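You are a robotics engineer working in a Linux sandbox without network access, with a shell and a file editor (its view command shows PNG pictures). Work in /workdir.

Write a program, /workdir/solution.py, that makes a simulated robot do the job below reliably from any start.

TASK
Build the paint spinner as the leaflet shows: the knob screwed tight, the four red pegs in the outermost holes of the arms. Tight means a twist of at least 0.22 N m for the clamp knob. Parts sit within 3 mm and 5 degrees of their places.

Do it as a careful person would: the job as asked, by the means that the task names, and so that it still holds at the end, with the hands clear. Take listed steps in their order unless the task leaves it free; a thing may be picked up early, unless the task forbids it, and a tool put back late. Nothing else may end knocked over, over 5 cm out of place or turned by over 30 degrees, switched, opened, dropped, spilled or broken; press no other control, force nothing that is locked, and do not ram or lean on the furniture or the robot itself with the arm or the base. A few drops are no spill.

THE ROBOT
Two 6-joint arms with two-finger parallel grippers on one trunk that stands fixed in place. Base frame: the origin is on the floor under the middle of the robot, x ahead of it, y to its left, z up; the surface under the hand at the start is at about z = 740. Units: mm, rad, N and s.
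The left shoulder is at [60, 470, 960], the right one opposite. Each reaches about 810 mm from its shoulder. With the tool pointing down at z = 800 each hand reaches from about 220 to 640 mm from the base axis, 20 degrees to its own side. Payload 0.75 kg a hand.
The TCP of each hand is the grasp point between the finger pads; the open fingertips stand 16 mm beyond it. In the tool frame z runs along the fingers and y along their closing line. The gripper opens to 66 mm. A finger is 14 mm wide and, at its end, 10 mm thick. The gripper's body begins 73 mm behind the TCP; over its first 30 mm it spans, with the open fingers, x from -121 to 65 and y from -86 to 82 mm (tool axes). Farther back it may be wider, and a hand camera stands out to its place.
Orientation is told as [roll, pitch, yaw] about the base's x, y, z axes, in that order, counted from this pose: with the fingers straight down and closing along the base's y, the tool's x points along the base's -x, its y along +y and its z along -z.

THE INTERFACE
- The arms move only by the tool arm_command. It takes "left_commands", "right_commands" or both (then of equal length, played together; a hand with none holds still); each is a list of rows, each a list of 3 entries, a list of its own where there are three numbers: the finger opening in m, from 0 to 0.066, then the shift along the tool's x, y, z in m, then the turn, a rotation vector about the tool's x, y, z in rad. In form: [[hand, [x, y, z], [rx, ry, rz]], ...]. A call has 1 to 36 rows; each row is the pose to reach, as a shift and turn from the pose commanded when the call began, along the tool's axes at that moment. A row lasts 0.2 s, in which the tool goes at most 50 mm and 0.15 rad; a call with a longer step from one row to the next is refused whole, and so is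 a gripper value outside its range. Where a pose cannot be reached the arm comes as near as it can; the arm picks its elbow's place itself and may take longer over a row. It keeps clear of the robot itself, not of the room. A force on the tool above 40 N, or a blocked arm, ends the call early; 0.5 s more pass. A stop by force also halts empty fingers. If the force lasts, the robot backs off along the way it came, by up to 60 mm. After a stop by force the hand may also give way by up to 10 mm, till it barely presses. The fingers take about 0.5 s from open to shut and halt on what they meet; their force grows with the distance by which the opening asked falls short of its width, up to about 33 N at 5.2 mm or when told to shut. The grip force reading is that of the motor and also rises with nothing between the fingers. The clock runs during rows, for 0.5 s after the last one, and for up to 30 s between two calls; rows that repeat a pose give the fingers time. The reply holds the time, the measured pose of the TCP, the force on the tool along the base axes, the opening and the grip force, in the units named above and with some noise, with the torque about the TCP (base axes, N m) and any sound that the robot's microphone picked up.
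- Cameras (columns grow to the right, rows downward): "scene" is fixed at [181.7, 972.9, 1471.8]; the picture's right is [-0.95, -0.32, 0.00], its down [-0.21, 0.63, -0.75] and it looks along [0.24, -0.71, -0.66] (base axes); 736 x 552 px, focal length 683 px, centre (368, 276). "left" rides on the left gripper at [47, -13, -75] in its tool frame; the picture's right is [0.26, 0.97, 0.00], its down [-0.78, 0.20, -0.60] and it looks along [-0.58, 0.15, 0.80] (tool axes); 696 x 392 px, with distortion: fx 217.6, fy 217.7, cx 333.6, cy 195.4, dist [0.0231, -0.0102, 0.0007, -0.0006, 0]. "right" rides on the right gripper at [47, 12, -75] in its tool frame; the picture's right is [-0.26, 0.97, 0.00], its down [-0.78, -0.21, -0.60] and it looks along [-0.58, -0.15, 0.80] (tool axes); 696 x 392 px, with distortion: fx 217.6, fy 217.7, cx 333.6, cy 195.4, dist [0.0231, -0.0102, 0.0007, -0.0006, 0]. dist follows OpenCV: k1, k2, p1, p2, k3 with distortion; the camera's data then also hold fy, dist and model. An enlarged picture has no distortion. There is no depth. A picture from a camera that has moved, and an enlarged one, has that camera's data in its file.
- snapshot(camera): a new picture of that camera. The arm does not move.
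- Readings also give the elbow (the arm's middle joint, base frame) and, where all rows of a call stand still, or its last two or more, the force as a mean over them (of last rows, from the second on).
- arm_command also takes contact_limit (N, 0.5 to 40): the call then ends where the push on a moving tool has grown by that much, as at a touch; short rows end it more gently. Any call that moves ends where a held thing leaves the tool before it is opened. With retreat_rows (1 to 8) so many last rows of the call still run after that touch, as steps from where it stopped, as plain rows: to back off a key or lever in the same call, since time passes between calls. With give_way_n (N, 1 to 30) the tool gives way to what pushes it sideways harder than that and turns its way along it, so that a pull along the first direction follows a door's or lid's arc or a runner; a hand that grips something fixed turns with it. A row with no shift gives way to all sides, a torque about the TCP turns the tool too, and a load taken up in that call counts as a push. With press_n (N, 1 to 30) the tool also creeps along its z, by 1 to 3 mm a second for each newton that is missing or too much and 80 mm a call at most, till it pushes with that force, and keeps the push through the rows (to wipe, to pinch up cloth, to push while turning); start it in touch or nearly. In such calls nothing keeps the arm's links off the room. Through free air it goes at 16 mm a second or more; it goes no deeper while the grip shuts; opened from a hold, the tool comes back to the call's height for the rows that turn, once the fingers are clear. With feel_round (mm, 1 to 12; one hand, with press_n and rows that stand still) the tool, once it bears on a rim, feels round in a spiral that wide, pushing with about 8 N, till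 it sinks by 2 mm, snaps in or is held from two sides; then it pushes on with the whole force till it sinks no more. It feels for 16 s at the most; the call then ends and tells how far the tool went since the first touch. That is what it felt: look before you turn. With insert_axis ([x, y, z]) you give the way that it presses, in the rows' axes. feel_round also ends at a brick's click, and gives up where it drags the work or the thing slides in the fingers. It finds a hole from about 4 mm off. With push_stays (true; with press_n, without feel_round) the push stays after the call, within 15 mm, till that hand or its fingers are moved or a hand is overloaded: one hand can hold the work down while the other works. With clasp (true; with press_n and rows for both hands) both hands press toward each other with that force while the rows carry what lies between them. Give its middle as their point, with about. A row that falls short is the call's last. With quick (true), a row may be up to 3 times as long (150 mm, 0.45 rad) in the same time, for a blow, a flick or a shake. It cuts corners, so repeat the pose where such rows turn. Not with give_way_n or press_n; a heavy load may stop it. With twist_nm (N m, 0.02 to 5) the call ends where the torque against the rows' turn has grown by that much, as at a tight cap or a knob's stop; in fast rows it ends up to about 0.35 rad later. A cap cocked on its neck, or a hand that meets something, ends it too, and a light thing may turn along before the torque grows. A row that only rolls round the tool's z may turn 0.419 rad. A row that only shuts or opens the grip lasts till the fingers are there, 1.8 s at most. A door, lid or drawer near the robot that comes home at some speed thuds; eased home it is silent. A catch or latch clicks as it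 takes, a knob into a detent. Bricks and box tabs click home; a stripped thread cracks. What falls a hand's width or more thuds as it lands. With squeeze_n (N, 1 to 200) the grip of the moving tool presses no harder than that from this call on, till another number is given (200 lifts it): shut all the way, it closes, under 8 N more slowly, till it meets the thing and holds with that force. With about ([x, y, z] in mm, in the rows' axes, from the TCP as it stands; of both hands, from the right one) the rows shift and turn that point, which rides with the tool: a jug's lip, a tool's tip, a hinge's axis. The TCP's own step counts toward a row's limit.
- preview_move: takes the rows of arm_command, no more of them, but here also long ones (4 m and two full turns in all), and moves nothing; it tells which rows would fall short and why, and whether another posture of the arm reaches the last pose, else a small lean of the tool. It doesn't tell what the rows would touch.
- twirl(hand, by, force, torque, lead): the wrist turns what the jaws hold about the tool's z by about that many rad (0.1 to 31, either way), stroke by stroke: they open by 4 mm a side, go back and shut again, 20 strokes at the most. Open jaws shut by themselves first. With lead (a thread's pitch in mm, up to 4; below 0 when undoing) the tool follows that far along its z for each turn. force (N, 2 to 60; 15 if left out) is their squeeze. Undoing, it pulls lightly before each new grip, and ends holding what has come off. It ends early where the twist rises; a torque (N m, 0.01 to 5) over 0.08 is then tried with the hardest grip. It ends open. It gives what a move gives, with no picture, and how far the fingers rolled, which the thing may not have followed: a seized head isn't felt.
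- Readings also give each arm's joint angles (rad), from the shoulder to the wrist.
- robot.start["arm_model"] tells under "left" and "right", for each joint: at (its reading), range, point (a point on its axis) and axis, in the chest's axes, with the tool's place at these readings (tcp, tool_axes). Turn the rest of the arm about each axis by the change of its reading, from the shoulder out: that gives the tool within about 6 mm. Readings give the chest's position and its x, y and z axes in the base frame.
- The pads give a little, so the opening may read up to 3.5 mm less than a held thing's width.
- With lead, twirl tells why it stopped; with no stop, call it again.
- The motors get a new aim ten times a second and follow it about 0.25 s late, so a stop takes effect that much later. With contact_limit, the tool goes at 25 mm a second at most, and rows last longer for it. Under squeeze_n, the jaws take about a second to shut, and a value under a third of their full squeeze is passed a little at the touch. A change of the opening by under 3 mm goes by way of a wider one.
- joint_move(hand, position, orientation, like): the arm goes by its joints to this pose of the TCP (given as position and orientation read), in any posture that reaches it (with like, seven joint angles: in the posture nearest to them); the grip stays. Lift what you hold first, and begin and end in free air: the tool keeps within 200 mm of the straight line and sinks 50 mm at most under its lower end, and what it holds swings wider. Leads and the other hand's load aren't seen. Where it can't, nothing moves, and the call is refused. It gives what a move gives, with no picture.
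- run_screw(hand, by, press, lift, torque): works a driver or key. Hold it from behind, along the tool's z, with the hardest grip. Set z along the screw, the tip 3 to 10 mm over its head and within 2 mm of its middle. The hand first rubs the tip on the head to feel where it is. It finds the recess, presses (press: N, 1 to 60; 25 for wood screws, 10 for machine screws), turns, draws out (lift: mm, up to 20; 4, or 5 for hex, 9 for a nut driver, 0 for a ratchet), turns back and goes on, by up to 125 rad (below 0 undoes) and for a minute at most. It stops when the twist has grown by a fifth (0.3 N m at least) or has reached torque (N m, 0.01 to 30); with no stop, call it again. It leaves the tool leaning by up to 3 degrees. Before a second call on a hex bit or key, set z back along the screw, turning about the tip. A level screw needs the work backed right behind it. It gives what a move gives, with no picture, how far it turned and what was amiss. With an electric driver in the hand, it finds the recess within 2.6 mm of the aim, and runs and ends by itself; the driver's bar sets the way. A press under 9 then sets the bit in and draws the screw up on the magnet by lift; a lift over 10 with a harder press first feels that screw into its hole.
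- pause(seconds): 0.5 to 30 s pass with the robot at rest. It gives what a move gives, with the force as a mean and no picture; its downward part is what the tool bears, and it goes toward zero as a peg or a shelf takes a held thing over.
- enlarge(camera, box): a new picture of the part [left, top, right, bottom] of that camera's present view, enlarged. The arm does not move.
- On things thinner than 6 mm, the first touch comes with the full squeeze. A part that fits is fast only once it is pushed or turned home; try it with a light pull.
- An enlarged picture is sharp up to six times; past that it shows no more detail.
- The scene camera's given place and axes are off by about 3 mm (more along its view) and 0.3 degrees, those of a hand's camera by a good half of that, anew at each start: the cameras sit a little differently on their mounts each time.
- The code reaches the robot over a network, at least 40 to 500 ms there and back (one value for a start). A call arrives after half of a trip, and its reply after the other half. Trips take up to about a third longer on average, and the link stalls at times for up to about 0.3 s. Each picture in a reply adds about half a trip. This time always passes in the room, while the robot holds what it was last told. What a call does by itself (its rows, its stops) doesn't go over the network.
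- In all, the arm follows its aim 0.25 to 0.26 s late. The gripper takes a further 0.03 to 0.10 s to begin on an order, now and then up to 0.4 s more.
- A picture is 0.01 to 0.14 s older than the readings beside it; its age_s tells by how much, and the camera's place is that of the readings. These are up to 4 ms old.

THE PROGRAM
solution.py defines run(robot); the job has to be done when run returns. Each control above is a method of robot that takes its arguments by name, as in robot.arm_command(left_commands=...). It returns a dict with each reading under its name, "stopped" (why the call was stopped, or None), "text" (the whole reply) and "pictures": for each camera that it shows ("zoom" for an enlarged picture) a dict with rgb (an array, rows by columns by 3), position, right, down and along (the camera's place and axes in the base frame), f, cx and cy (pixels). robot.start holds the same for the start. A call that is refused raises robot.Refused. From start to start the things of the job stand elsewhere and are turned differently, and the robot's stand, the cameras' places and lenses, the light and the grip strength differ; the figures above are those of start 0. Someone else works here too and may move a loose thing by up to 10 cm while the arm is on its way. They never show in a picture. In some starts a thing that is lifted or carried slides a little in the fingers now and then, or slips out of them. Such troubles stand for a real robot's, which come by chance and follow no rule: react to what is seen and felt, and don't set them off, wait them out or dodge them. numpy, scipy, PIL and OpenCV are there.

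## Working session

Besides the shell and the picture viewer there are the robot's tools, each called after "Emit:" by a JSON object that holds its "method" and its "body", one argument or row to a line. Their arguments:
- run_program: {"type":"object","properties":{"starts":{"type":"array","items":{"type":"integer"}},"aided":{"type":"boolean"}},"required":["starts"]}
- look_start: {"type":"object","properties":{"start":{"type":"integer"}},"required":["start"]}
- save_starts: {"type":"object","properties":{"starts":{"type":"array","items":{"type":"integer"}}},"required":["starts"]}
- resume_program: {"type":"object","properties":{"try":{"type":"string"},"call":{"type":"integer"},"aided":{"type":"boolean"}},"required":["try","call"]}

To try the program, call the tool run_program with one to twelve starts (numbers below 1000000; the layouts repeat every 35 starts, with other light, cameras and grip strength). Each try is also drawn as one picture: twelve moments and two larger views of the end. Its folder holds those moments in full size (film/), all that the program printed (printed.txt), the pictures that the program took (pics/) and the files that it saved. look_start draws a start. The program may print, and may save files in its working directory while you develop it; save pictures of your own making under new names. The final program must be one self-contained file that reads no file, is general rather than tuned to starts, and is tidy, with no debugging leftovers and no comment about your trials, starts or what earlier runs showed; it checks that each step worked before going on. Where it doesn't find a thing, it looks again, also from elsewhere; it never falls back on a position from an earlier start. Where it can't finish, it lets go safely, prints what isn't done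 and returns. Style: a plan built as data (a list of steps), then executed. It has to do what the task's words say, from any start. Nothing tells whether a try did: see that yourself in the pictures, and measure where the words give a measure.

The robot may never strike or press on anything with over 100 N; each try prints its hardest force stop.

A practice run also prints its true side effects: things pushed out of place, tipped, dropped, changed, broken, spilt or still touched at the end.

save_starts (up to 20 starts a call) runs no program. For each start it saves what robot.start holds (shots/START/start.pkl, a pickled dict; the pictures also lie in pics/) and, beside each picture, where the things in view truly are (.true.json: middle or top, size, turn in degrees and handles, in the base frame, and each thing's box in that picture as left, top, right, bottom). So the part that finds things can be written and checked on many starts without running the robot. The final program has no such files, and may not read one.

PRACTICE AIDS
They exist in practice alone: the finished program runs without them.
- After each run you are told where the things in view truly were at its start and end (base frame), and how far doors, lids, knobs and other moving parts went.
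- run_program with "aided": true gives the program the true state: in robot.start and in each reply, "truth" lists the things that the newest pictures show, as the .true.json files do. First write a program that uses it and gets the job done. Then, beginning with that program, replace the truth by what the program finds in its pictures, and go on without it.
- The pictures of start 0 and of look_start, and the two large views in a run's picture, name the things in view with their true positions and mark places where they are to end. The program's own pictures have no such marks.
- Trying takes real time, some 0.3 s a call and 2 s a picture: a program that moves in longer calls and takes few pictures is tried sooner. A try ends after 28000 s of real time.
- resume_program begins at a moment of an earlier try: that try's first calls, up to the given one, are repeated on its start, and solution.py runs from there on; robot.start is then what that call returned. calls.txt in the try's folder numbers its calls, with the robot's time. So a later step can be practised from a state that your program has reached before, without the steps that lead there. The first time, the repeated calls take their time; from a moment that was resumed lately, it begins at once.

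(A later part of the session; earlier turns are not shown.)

```bash
cd /workdir && wc -l src/*.py && ls dev runs | head -150
```

```text
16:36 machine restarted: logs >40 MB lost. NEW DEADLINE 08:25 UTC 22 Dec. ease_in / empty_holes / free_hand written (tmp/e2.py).
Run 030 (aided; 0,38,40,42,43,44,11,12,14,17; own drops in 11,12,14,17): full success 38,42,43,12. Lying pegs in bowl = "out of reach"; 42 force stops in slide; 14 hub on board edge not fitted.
  109 src/a_geometry.py
  188 src/b_arm.py
   96 src/c_view.py
  104 src/e_shapes.py
  131 src/f_parts.py
   96 src/g_fit.py
  117 src/h_calibration.py
   76 src/i_search.py
  190 src/j_planner.py
  200 src/k_bench.py
  327 src/l_hands.py
  349 src/m_builder.py
 1983 total
dev:
an.py
arm0.py
bias.py
brk.py
bundle.py
cal1.py
cal2.py
cal22.py
cal3.py
calls.py
carve.py
dip.py
ed.py
ep.py
exp_geo.py
exp_hand.py
exp_lib.py
exp_p1.py
exp_p2.py
exp_p3.py
exp_p4.py
exp_p5.py
exp_p6.py
exp_survey.py
exp_survey2.py
film.py
fing.py
fr.py
geo0.py
gfing.py
gparts.py
halfpx.py
inject.py
jt.py
kin0.py
lag.py
lay.py
mkinject.py
mont.py
pegd.py
pegs.py
plot.py
rattle.py
rec.py
slips.py
sol.py
tbowl.py
tcal.py
tcal2.py
tcol.py
tdet.py
tdry.py
tdry2.py
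texts.py
tfit.py
tplan.py
tr.sh
trace.py
tru.py
tsurvey.py
v0.py
zooms.py

runs:
001_start0
004_start0
005_start0
005_start4
005_start6
006_start0
007_start0
008_start4
009_start4
010_start0
010_start1
010_start14
010_start17
010_start2
010_start22
010_start4
010_start6
011_start22
012_start22
013_start22
014_start22
015_start22
016_start22
017_start22
018_start22
019_start22
020_start22
021_start22
022_start22
023_start22
024_start22
025_start22
026_start22
026_start4
027_start0
027_start1
027_start2
027_start3
027_start4
027_start5
028_start0
028_start10
028_start15
028_start17
028_start3
028_start5
028_start6
028_start7
028_start8
028_start9
029_start0
030_start0
030_start11
030_start12
030_start14
030_start17
030_start38
030_start40
030_start42
030_start43
030_start44
```

```bash
cd /workdir && cat src/a_geometry.py src/b_arm.py
```

```text
"""Builds the paint spinner: foot, bowl, bearing, hub, two arms, knob and four pegs.

The hands first calibrate their joints and cameras from pictures of the bench.  Every part is
then found by fitting its edges, measured again in the fingers and checked after it is set.
Lengths are in mm, angles in rad; a pose is a 4 x 4 matrix.
"""
import contextlib
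import copy
import dataclasses
import functools
import itertools

import cv2
import numpy as np
from scipy.spatial import ConvexHull
from scipy.spatial.transform import Rotation

BOARD_Z = 746.0
TABLE_Z = 740.0
UP = np.array([0.0, 0.0, 1.0])
FINGERS_DOWN = np.diag([-1.0, 1.0, -1.0])


class Trouble(Exception):
    """A step did not work out."""


# ---------------------------------------------------------------- geometry

def pose(R=np.eye(3), p=(0, 0, 0)):
    T = np.eye(4)
    T[:3, :3], T[:3, 3] = R, p
    return T


def inv(T):
    return pose(T[:3, :3].T, -T[:3, :3].T @ T[:3, 3])


def apply(T, points):
    return np.asarray(points, float) @ T[:3, :3].T + T[:3, 3]


def rot(vector):
    return cv2.Rodrigues(np.array(vector, float))[0]


def rotvec(R):
    return Rotation.from_matrix(R[:3, :3]).as_rotvec()


def rot_y(a):
    c, s = np.cos(a), np.sin(a)
    return np.array([[c, 0, s], [0, 1, 0], [-s, 0, c]])


def rot_z(a):
    c, s = np.cos(a), np.sin(a)
    return np.array([[c, -s, 0], [s, c, 0], [0, 0, 1]])


def norm(v):
    return float(np.linalg.norm(v))


def unit(v):
    return np.asarray(v, float) / (norm(v) + 1e-12)


def wrap(a, period=2 * np.pi):
    return (a + period / 2) % period - period / 2


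def heading(v):
    return float(np.arctan2(v[1], v[0]))


def angle(a, b):
    return float(np.arccos(np.clip(unit(a) @ unit(b), -1, 1)))


def swing(a, b):
    """The smallest rotation that takes direction a to direction b."""
    return rot(unit(np.cross(a, b)) * angle(a, b))


def shifted(T, d):
    return pose(T[:3, :3], T[:3, 3] + d)


def nudged(T, x):
    """T after a small shift x[:3] and turn x[3:] in its own axes."""
    return T @ pose(rot(x[3:6]), x[:3])


def upright(x, y, z, yaw=0.0):
    return pose(rot_z(yaw), (x, y, z))


def turned_like(T, grip, like, period):
    """T @ grip, with T first turned about its own z (freely, or by whole periods) to come nearest to like."""
    M = T[:3, :3].T @ like[:3, :3] @ grip[:3, :3].T
    yaw = np.arctan2(M[1, 0] - M[0, 1], M[0, 0] + M[1, 1])
    return T @ pose(rot_z(yaw - wrap(yaw, period) if period else yaw)) @ grip


def tool_pose(p, yaw=0.0, lean=0.0):
    """Fingers down, then leaning so that they point ahead along the heading yaw."""
    return pose(rot_z(yaw) @ rot_y(-lean) @ FINGERS_DOWN, p)


# ---------------------------------------------------------------- arms

SHOULDER = {"left": np.array([60.0, 470, 960]), "right": np.array([60.0, -470, 960])}
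ELBOW = np.array([59.55, 0, 300])
FOREARM = 300.0
HAND = 199.7
JOINT_LOW = np.array([-3.0, -1.75, 0.36, -1.5, 0.2, -2.8])
JOINT_HIGH = np.array([3.0, 1.2, 3.0, 1.5, 2.1, 2.8])
BODY_EDGE = np.array([150.0, 860.0])  # x and z of the upper front edge of the robot's own frame
LAG_GAIN = np.array([0.5, 0.6, 0.45, 0.45, 0.35, 0.35])
WIDE_OPEN = 66.0


def forward(side, q):
    R = rot_z(q[0]) @ rot_y(q[1])
    p = SHOULDER[side] + R @ ELBOW
    R = R @ rot_y(q[2])
    p = p + R[:, 2] * FOREARM
    R = R @ rot_z(q[3]) @ rot_y(q[4]) @ rot_z(q[5])
    return pose(R, p + R[:, 2] * HAND)


def inverse(side, T, least_bend=0.0):
    """Joint angles for a tool pose, elbow up; out of reach, the elbow comes out straight."""
    wrist = T[:3, 3] - HAND * T[:3, 2] - SHOULDER[side]
    upper, kink = norm(ELBOW), np.arctan2(ELBOW[0], ELBOW[2])
    bend = np.arccos(np.clip((wrist @ wrist - upper ** 2 - FOREARM ** 2) / (2 * upper * FOREARM), -1, np.cos(least_bend)))
    lift = (np.arctan2(np.hypot(wrist[0], wrist[1]), wrist[2])
            - np.arctan2(FOREARM * np.sin(bend), upper + FOREARM * np.cos(bend)))
    M = (rot_z(heading(wrist)) @ rot_y(lift + bend)).T @ T[:3, :3]
    return np.array([heading(wrist), lift - kink, bend + kink, np.arctan2(M[1, 2], M[0, 2]),
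                     np.arccos(np.clip(M[2, 2], -1, 1)), np.arctan2(M[2, 1], -M[2, 0])])


def weight_levers(q):
    """How far out the weight hangs from each joint, roughly and from a middle posture, in m."""
    hand = 0.1 * np.sin(q[1] + q[2] + q[4])
    fore = 0.2 * np.sin(q[1] + q[2]) + hand / 2
    return np.array([0, 0.25 * np.sin(q[1] + 0.2) + fore - 0.3, fore - 0.2, 0.1 * np.sin(q[3]), hand, 0])


def usual_lag(q, way):
    """By how much the joints trail their command, from weight and friction, when moving that way."""
    levers = weight_levers(q)
    sag = np.array([0, 7.0, 3.5, 0, 0, 0]) + np.array([0, 45, 68, 0, 136, 0]) * levers
    friction = np.array([1.5, 17.5 + 40 * levers[1], 4.5, 1.5, 3.0, 3.0])
    return (way * friction - sag) / 1000


def read_pose(reply, side):
    R = Rotation.from_euler("xyz", reply[side + "_orientation"]).as_matrix() @ FINGERS_DOWN
    return pose(R, reply[side + "_position"])


class Arm:
    """One arm, moved in true poses: joint offsets, sag and friction are made up for."""

    def __init__(self, robot, side):
        self.robot, self.side = robot, side
        self.sign = 1 if side == "left" else -1
        self.offsets = np.zeros(6)
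        self.flex = np.zeros(6)
        self.given_mount = inv(read_pose(robot.start, side)) @ camera_pose(robot.start["pictures"][side])
        self.mount = self.given_mount
        self.opening = WIDE_OPEN
        self.partner = None
        self.read(robot.start)
        self.take_up()
        self.extra_lag = np.zeros((2, 6))

    def read(self, reply):
        self.q = inverse(self.side, read_pose(reply, self.side))
        self.width = reply[self.side + "_opening"]
        self.force = np.array(reply.get(self.side + "_mean force", reply[self.side + "_contact_force"]))
        self.stopped = reply["stopped"]
        self.reply = reply

    def pose_at(self, q):
        return forward(self.side, q + self.offsets + self.flex * weight_levers(q))

    @property
    def T(self):
        return self.pose_at(self.q)

    def joints(self, T):
        q = inverse(self.side, T, 0.12) - self.offsets
        return q - self.flex * weight_levers(q)

    def strain(self, T):
        """How awkward a tool pose is, by the stretch of the elbow and the twist of the wrist; inf out of reach."""
        q = self.joints(T)
        if np.any(q < JOINT_LOW) or np.any(q > JOINT_HIGH):
            return np.inf
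        if T[0, 3] < 400:
            points = apply(forward(self.side, q), hand_shape(self.sign, WIDE_OPEN).skin[::5])
            if np.hypot(*np.maximum(points[:, ::2] - BODY_EDGE, 0).T).min() < 27:
                return np.inf
        return (max(0.0, 0.8 - q[2]) / 0.25) ** 2 + (q[3] / 1.5) ** 2 + (q[5] / 3.2) ** 4

    def send(self, rows, **options):
        self.read(self.robot.arm_command(**{self.side + "_commands": rows}, **options))
        self.command = self.command @ pose(rot(rows[-1][2]), 1000 * np.array(rows[-1][1]))
        self.partner.read(self.reply)
        if self.stopped:
            self.take_up()
            self.partner.take_up()
        elif "out of reach" in self.reply["text"]:
            wanted, self.command = self.command, forward(self.side, self.q + usual_lag(self.q, 0))
            if norm(wanted[:3, 3] - self.command[:3, 3]) > 25:
                raise Trouble(f"the {self.side} hand falls short of its aim")

    def take_up(self):
        """Notes that the robot has made the measured pose the commanded one."""
        self.command = forward(self.side, self.q)

    def resync(self):
        """In free air: commands the present pose outright, so that the command is known exactly."""
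        T = forward(self.side, self.q + usual_lag(self.q, 0))
        with contextlib.suppress(self.robot.Refused):
            self.read(self.robot.joint_move(
                hand=self.side, position=list(T[:3, 3]), like=list(self.reply[self.side + "_joint angles"]),
                orientation=list(Rotation.from_matrix(T[:3, :3] @ FINGERS_DOWN).as_euler("xyz"))))
            self.command = forward(self.side, self.q) if self.stopped else T
            self.extra_lag[:] = 0

    def aim(self, joint_rows):
        """Commands these joint angles, a row each."""
        for part in np.array_split(joint_rows, -(-len(joint_rows) // 36)):
            moves = [inv(self.command) @ forward(self.side, q) for q in part]
            self.send([[self.opening / 1000, list(D[:3, 3] / 1000), list(rotvec(D))] for D in moves])
            if self.stopped:
                raise Trouble(f"the {self.side} hand was stopped: {self.stopped}")

    def relax(self):
        """Aims at the middle of the joints' play, so that the tool neither presses nor creeps off."""
        self.aim([self.q + usual_lag(self.q, 0) + self.extra_lag.mean(0)] * 2)

    def follow(self, path, free=True):
        """Runs along true poses, a row each.  In free air it learns how the joints trail."""
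        start = q = self.q
        aims, way = [inverse(self.side, self.command)], np.zeros(6)
        lag = aims[0] - q
        for T in path:
            step = self.joints(T) - q
            q = q + step
            way = np.clip(way + step / 0.002, -1, 1)
            wanted = usual_lag(q, np.sign(step)) + np.where(step > 0, *self.extra_lag)
            lag = lag + (wanted - lag) * np.minimum(abs(step) / 0.002, 1)
            D = inv(forward(self.side, aims[-1])) @ forward(self.side, q + lag)
            aims += list(np.linspace(aims[-1], q + lag, 2 + int(max(norm(D[:3, 3]) / 45, norm(rotvec(D)) / 0.13)))[1:])
        self.aim(aims[1:] + aims[-1:])
        if abs(self.q - start).max() > 0.3:
            self.extra_lag *= 0.5
        elif free:
            learnt = LAG_GAIN * np.clip(q - self.q, -0.012, 0.012)
            self.extra_lag += [learnt * np.clip(way, 0.25, 1), learnt * np.clip(-way, 0.25, 1)]

    def line(self, start, goal, speed):
        """Poses on the straight way from start to goal, eased at both ends; speed is in mm a row."""
        q0, q1 = inverse(self.side, start), inverse(self.side, goal)
        turn = max(norm(rotvec(inv(start) @ goal)), abs(q1[5] - q0[5]))
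        rows = max(norm(goal[:3, 3] - start[:3, 3]) / speed, turn / min(0.12, speed * 0.006))
        count = int(np.ceil(rows)) + (2 if rows > 2 else 0) or 1
        pace = np.minimum(np.minimum(np.arange(1, count + 1), np.arange(count, 0, -1)), 3.0)
        path = []
        for s in np.cumsum(pace) / pace.sum():
            R = start[:3, :3] @ rot(rotvec(inv(start) @ goal) * s)
            if turn > 1.5:
                R = forward(self.side, q0 + s * (q1 - q0))[:3, :3]
            path.append(pose(R, start[:3, 3] + s * (goal[:3, 3] - start[:3, 3])))
        return path

    def move(self, goal, speed=30.0, free=True):
        self.follow(self.line(self.T, goal, speed), free)

    def settle(self, goal, within=0.7, tries=5, speed=8.0):
        """Moves to goal and corrects till the readings agree with it."""
        for _ in range(tries):
            self.move(goal, speed)
            if norm(self.T[:3, 3] - goal[:3, 3]) < within:
                break

    def fingers(self, opening, **options):
        self.opening = float(np.clip(opening, 0, WIDE_OPEN))
        self.send([[self.opening / 1000, [0, 0, 0], [0, 0, 0]]] * 2, **options)
        return self.width
```

```bash
cd /workdir && cat src/c_view.py src/e_shapes.py src/f_parts.py
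```

```text
# ---------------------------------------------------------------- pictures

# Cross-sections of a finger in tool axes: z, its two x, and its two faces (y from the pad outward).
FINGER = np.array([(16, -0.9, 8.9, -0.3, 1.6), (-38, -19.5, 20.2, 4.6, 23.1), (-44, -22, 26, 4.6, 25),
                   (-54, -25, 28, 5.3, 26), (-58, -22, 22, 5.5, 26), (-73, -19, 19, 6, 28)])
PAD = np.array([3.5, 0, 12.5])


def camera_pose(picture):
    u, _, v = np.linalg.svd(np.array([picture["right"], picture["down"], picture["along"]]).T)
    return pose(u @ v, picture["position"])


def sample(image, pixels):
    return cv2.remap(image, pixels.astype(np.float32), None, cv2.INTER_LINEAR, borderMode=cv2.BORDER_REPLICATE)


def grain(image, faint=5.0):
    """At each pixel the direction across the edge there, doubled, as a complex number; near 0 without an edge."""
    gx, gy = (cv2.Sobel(image, cv2.CV_32F, k, 1 - k, scale=1 / 8) for k in (1, 0))
    xx, xy, yy = (cv2.transform(a * b, np.ones((1, 3))) for a, b in ((gx, gx), (gx, gy), (gy, gy)))
    return np.dstack([xx - yy, 2 * xy]) / (xx + yy + faint ** 2)[..., None]


def likeness(rgb, brightness, colour):
    """How like a colour each pixel is, from 0 to 1.  A colour is log red/green, log green/blue
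    and the log brightness over that of the whole picture."""
    r, g, b = np.moveaxis(np.log(rgb.astype(np.float32) + 8), -1, 0)
    chroma = ((r - g - colour[0]) ** 2 + (g - b - colour[1]) ** 2) / (0.08 + 0.2 * norm(colour[:2])) ** 2
    return np.exp(-0.5 * (chroma + (((r + g + b) / 3 - np.log(brightness + 8) - colour[2]) / 0.35) ** 2))


class View:
    """A picture from a hand's camera, placed by that arm's calibration."""

    def __init__(self, picture, arm):
        self.arm = arm
        self.rgb = picture["rgb"]
        self.size = np.array(self.rgb.shape[1::-1])
        self.focal = np.float32([picture["f"], picture.get("fy", picture["f"])])
        self.centre = np.float32([picture["cx"], picture["cy"]]) - 0.5
        self.dist = np.float32(picture.get("dist", np.zeros(5)))
        self.q = inverse(arm.side, camera_pose(picture) @ inv(arm.given_mount))
        self.width = arm.width
        self.screens = []
        self.place()
        self.brightness = np.median(self.rgb[self.room > 3][::7].mean(1))

    def place(self):
        self.tool = self.arm.pose_at(self.q)
        self.T = self.tool @ self.arm.mount
        self.eye = self.T[:3, 3]
        free = np.pad(np.ones(self.size[::-1] - 4, np.uint8), 2)
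        for sign, k in itertools.product((-1, 1), range(len(FINGER) - 1)):
            corners = [(x, sign * (self.width / 2 + y), cut[0]) for cut in FINGER[k:k + 2] for x in cut[1:3] for y in cut[3:]]
            outline = cv2.convexHull(self.project(apply(self.tool, corners)).round().astype(np.int32))
            cv2.fillConvexPoly(free, outline, 0)
        self.room = cv2.distanceTransform(free, cv2.DIST_L2, 3)

    def unmasked(self):
        """The same view with nothing in the way of what lies in the picture."""
        view = copy.copy(self)
        view.room, view.screens = np.full_like(self.room, 99), []
        return view

    def project(self, points):
        T = self.T.astype(points.dtype)
        x, y, z = np.tensordot(T[:3, :3], points - T[:3, 3], (0, -1))
        x, y = x / np.maximum(z, 1e-2), y / np.maximum(z, 1e-2)
        if self.dist.any():
            k1, k2, p1, p2 = self.dist[:4]
            x, y = np.clip(x, -4, 4), np.clip(y, -4, 4)
            r2 = np.minimum(x * x + y * y, 4)
            radial = 1 + r2 * (k1 + k2 * r2) + 2 * (p2 * x + p1 * y)
            x, y = x * radial + p2 * r2, y * radial + p1 * r2
        return np.clip(np.stack([x * self.focal[0] + self.centre[0], y * self.focal[1] + self.centre[1]], -1), -3e4, 3e4)

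    def shows(self, points, margin=2.0):
        """Whether each point lies in the picture, at least margin pixels from its border and the fingers."""
        x, y = np.moveaxis(self.project(points).round().astype(np.int32), -1, 0)
        room = self.room[np.clip(y, 0, self.size[1] - 1), np.clip(x, 0, self.size[0] - 1)]
        return (room > margin) & (points @ self.T[:3, 2] > 15 + self.eye @ self.T[:3, 2])

    def has_colour(self, name, T):
        """How like a thing's colour the picture is along that thing's axis, if it were at T."""
        axis = apply(T, np.outer(np.linspace(0.4, 0.9, 12) * SHAPES[name].skin[:, 2].max(), UP))
        return likeness(sample(self.rgb, self.project(axis)[None]), self.brightness, KINDS[name].colour).mean()

    def distance(self, points):
        return np.sqrt((points - self.eye.astype(points.dtype)) ** 2 @ np.ones(3, points.dtype))

    def scale(self, point):
        """Pixels to the mm at this point."""
        return self.focal[0] / max((point - self.eye) @ self.T[:3, 2], 30)


# ---------------------------------------------------------------- shapes

def slab_span(start, step, low, high):
    """The stretch of t in which start + t * step lies between low and high."""
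    step = np.where(abs(step) < 1e-9, 1e-9, step)
    a, b = (low - start) / step, (high - start) / step
    return np.minimum(a, b), np.maximum(a, b)


def circle_span(start, step, radius):
    """The stretch of t in which start + t * step lies in a circle round the origin."""
    a, b = (step * step).sum(1) + 1e-12, (start * step).sum(1)
    root = np.sqrt(np.maximum(b * b - a * ((start * start).sum(1) - radius ** 2), 0))
    return (-b - root) / a, (-b + root) / a


def circle(x, y, z, radius, spacing):
    """Points on a level circle, and its direction at each."""
    a = np.linspace(0, 2 * np.pi, max(10, int(2 * np.pi * radius / spacing)), endpoint=False)
    return np.c_[x + radius * np.cos(a), y + radius * np.sin(a), z + 0 * a], np.c_[-np.sin(a), np.cos(a), 0 * a]


def segment(a, b, spacing):
    """Points on a line, and its direction at each."""
    a, b = np.array(a, float), np.array(b, float)
    count = max(1, int(norm(b - a) / spacing))
    return a + (np.arange(count)[:, None] + 0.5) / count * (b - a), np.tile(unit(b - a), (count, 1))


def steps(low, high, spacing):
    return np.linspace(low, high, int(np.ceil((high - low) / spacing)) + 1)


class Shape:
    """A solid of boxes (low, high) and rounds (z0, z1, radius, bore) about its z, with the edges
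    that pictures show of it: rings (x, y, z, radius), flanks of cones (z0, z1, r0, r1) and lines."""

    def __init__(self, boxes=(), rounds=(), rings=(), flanks=(), lines=(), spacing=5.0):
        self.boxes = [np.sort(np.array(box, float), axis=0) for box in boxes]
        self.rounds, self.rings, self.flanks, self.lines = rounds, rings, flanks, lines
        skin = [np.array(line, float) for line in lines]
        for low, high in self.boxes:
            grid = np.array(list(itertools.product(*(steps(a, b, spacing) for a, b in zip(low, high)))))
            skin.append(grid[(np.isclose(grid, low) | np.isclose(grid, high)).any(1)])
        for z0, z1, radius, _ in rounds:
            skin += [circle(0, 0, z, radius, spacing)[0] for z in steps(z0, z1, spacing)]
        self.skin = np.vstack(skin)
        self.size = np.linalg.norm(self.skin, axis=1).max()
        self.radius = np.linalg.norm(self.skin[:, :2], axis=1).max()

    def distance(self, points):
        """How far each point is from the solid; below zero inside it."""
        radial = np.hypot(points[:, 0], points[:, 1])
        beyond = [np.maximum(low - points, points - high) for low, high in self.boxes]
        beyond += [np.c_[np.maximum(radial - radius, bore - radial if bore else -np.inf),
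                         np.maximum(z0 - points[:, 2], points[:, 2] - z1)] for z0, z1, radius, bore in self.rounds]
        return np.min([np.linalg.norm(np.maximum(d, 0), axis=1) + np.minimum(d.max(1), 0) for d in beyond], axis=0)

    def hides(self, points, eye, margin):
        """Whether the solid, grown by margin, stands between each point and the eye."""
        step, hidden = eye - points, np.zeros(len(points), bool)
        for low, high in self.boxes:
            enter, leave = slab_span(points, step, low - margin, high + margin)
            hidden |= np.minimum(leave.min(1), 1) > np.maximum(enter.max(1), 0)
        for z0, z1, radius, bore in self.rounds:
            a, b = slab_span(points[:, 2], step[:, 2], z0 - margin, z1 + margin)
            c, d = circle_span(points[:, :2], step[:, :2], radius + margin)
            enter, leave = np.maximum(np.maximum(a, c), 0), np.minimum(np.minimum(b, d), 1)
            c, d = circle_span(points[:, :2], step[:, :2], max(bore - margin, 0) if bore else 0)
            hidden |= (leave > enter) & ((enter < c) | (leave > d))
        return hidden

    def edges(self, eye, spacing):
        """Points on the edges that face the eye, and the edge's direction at each."""
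        parts = [circle(*ring, spacing) for ring in self.rings] + [segment(a, b, spacing) for a, b in self.lines]
        for z0, z1, r0, r1 in self.flanks:
            graze = (r0 + (r1 - r0) * (eye[2] - z0) / (z1 - z0)) / max(norm(eye[:2]), 1e-6)
            for sign in (-1, 1) if abs(graze) < 0.95 else ():
                out = rot_z(heading(eye) + sign * np.arccos(graze))[:, 0]
                parts.append(segment(r0 * out + z0 * UP, r1 * out + z1 * UP, spacing))
        points, directions = (np.vstack(part) for part in zip(*parts))
        seen = ~self.hides(points, eye, -0.3)
        return points[seen], directions[seen]


@functools.lru_cache(maxsize=None)
def hand_shape(sign, opening):
    """The hand in its tool axes: rail, camera, motor, rear bracket, wrist, and the fingers in slices."""
    boxes = [((-35, -86, -103), (33, 86, -73)), ((22, -28 * sign, -97), (66, 4 * sign, -71)),
             ((-42, -32, -140), (25, 32, -73)), ((-121, -32, -140), (-40, 32, -96)), ((-40, -40, -235), (40, 40, -140))]
    cuts = (16, 9, 1, -8, -18, -28, -38, -54, -73)
    for way, (end, root) in itertools.product((-1, 1), zip(cuts, cuts[1:])):
        x0, x1, _, outer = (np.interp(-max(root, -54), -FINGER[:, 0], FINGER[:, k]) for k in (1, 2, 3, 4))
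        inner = np.interp(-end, -FINGER[:, 0], FINGER[:, 3])
        boxes.append(((x0, way * (opening / 2 + inner), root), (x1, way * (opening / 2 + outer + 2), end)))
    return Shape(boxes, spacing=12.0)


def plan_gap(points, cloud):
    """How far each point lies outside the outline of a cloud of points, seen from above."""
    sides = ConvexHull(cloud[:, :2]).equations
    return (points[..., :2] @ sides[:, :2].T + sides[:, 2]).max(-1)


# ---------------------------------------------------------------- the parts

def square(x0, y0, x1, y1, z):
    corners = [(x0, y0, z), (x1, y0, z), (x1, y1, z), (x0, y1, z)]
    return list(zip(corners, corners[1:] + corners[:1]))


def bar_shape(length, width, height, holes, notch_up=False):
    x, y = length / 2, width / 2
    rings = [(at, 0, height / 2 if notch_up and at == 0 else height, 4.27) for at in holes]
    if notch_up:
        boxes = [((-x, -y, 0), (x, y, height / 2))] + [((s * 10.5, -y, 0), (s * x, y, height)) for s in (-1, 1)]
        top = square(-x, -y, -10.5, y, height) + square(10.5, -y, x, y, height)
    else:
        boxes, top = [((-x, -y, 0), (x, y, height))], square(-x, -y, x, y, height)
    return Shape(boxes, rings=rings, lines=top + square(-x, -y, x, y, 0))


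LUGS = [(a * 14.1, b * 14.1) for a in (-1, 1) for b in (-1, 1)]
ARM_HOLES = (-92, -58, 0, 58, 92)
SHAPES = {
    "board": Shape([((-180, -450, -6), (180, 450, 0))], lines=square(-180, -450, 180, 450, 0), spacing=100),
    "leaflet": Shape([((0, -210, -30), (328, 210, 0))], lines=square(0, -210, 328, 210, 0), spacing=100),
    "holder": bar_shape(200, 36, 14, (-75, -25, 25, 75)),
    "foot": Shape(rounds=[(0, 19, 64.7, 0), (19, 34.6, 19.9, 0), (34, 36, 18, 0), (36, 59.7, 5.8, 0), (59, 62, 4.3, 0)],
                  rings=[(0, 0, z, r) for z, r in ((0.5, 64.7), (19, 64.7), (34.6, 19.9), (36, 18), (59.7, 5.8), (62, 4.3))],
                  flanks=[(36, 59.7, 5.85, 5.85)], spacing=10),
    "spindle": Shape(rounds=[(36, 59.7, 5.8, 0), (59, 62, 4.3, 0)], flanks=[(36, 59.7, 5.85, 5.85)],
                     rings=[(0, 0, 59.7, 5.8), (0, 0, 62, 4.3)]),
    "bowl": Shape(rounds=[(0, 3, 125, 20.4), (0, 84, 125, 122), (0, 12, 24.3, 20.4)], spacing=14,
                  rings=[(0, 0, 84, 125), (0, 0, 84, 122), (0, 0, 12, 20.4), (0, 0, 12, 24.3)]),
    "collar": Shape(rounds=[(0, 12, 24.3, 20.4)], rings=[(0, 0, 12, 20.4), (0, 0, 12, 24.3)]),
    "bearing": Shape(rounds=[(0, 9.6, 16, 6.15)],
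                     rings=[(0, 0, z, r) for z, r in ((10, 6.05), (9.6, 8.98), (9.6, 13.03), (10, 15.7), (0.4, 15.75))]),
    "hub": Shape([((x - 3.3, y - 3.3, 30), (x + 3.3, y + 3.3, 37)) for x, y in LUGS], [(0, 30, 24, 0), (30, 52, 4, 0)],
                 rings=[(0, 0, 0, 23.8), (0, 0, 30, 23.65), (0, 0, 53, 3.05)], flanks=[(0, 30, 23.85, 23.85), (30, 52, 4, 4)],
                 lines=[line for x, y in LUGS for half, z in ((3.3, 37), (2.6, 39))
                        for line in square(x - half, y - half, x + half, y + half, z)]),
    "blue arm": bar_shape(210, 19.9, 12, ARM_HOLES, notch_up=True),
    "orange arm": bar_shape(210, 20.08, 12, ARM_HOLES),
    "knob": Shape(rounds=[(1, 15.7, 16.8, 0), (0, 18, 14.9, 0)], flanks=[(1.2, 15.7, 16.9, 16.9)],
                  rings=[(0, 0, 1.2, 16.8), (0, 0, 15.7, 16.8), (0, 0, 18, 14.9)]),
    "peg": Shape(rounds=[(0, 11, 3.75, 0), (11, 32.7, 8, 0), (32, 36, 6, 0), (36, 40, 3.5, 0)],
                 rings=[(0, 0, 11, 8), (0, 0, 32.7, 8), (0, 0, 40, 3.45)],
                 flanks=[(1, 11, 3.75, 3.75), (11, 32.7, 8, 8), (32.7, 39.3, 8, 4.3)]),
}


@dataclasses.dataclass
class Kind:
    """How a thing is recognised: its colour, the height of its telling slice and the turn after
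    which it looks the same (0 if it is round)."""
    colour: tuple
    level: float
    period: float = 0.0


KINDS = {
    "board": Kind((0.12, 0.17, -0.04), -0.2, np.pi),
    "holder": Kind((0.16, 0.3, 0.18), 13.5, np.pi),
    "foot": Kind((-0.02, -0.03, -0.55), 18.5),
    "bowl": Kind((0, 0.03, 0.3), 83.5),
    "bearing": Kind((0.6, 0.17, -0.3), 9.5),
    "hub": Kind((0, 0.01, 0.3), 29.5, np.pi / 2),
    "blue arm": Kind((-0.43, -0.5, -0.3), 11.5, np.pi),
    "orange arm": Kind((0.63, 0.8, -0.3), 11.5, np.pi),
    "knob": Kind((0, 0, -0.88), 15),
    "peg": Kind((1.17, 0.04, -0.72), 25),
}


ROLLERS = ("bearing", "hub", "knob", "peg")


def on_its_side(name):
    """The pose of a round part that has fallen over, from the spot on the floor under its middle."""
    shape = SHAPES[name]
    return pose(rot_y(np.pi / 2), (-shape.skin[:, 2].mean(), 0, shape.radius))


@dataclasses.dataclass
class Hold:
    """How a part is gripped: its width between the fingers, the height of the pads over its
    bottom, and their places across it and, for a bar, along it."""
    width: float
    height: float
    across: float = 0.0
    along: tuple = (0.0,)


BAR_HOLD = Hold(20, 5.5, along=(-80, -55, -30, 30, 55, 80))
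HOLDS = {"foot": Hold(40, 28), "bowl": Hold(3, 57.5, across=122), "bearing": Hold(32, 5.5), "hub": Hold(48, 19),
         "blue arm": BAR_HOLD, "orange arm": BAR_HOLD, "knob": Hold(34, 8), "peg": Hold(16, 22.5)}


@dataclasses.dataclass(eq=False)
class Thing:
    """Something on the bench; loose if it may be moved about, lost if it has to be looked for."""
    name: str
    T: np.ndarray
    loose: bool = False
    lost: bool = False

    @property
    def shape(self):
        return SHAPES[self.name]

    @property
    def at(self):
        return self.T[:3, 3]

    @property
    def skin(self):
        return apply(self.T, self.shape.skin)

    @property
    def lying(self):
        return self.T[2, 2] < 0.6

    @property
    def on_bench(self):
        """Whether it stands on the board or the table."""
        return self.T[2, 2] > 0.93 and self.at[2] < BOARD_Z + 10

    def gap(self, points):
        """The least distance from the points to the thing, as far as they are near it."""
        local = (points - self.at) @ self.T[:3, :3]
        near = local[(local * local).sum(1) < (self.shape.size + 30) ** 2]
        return self.shape.distance(near).min() if len(near) else 30.0
```

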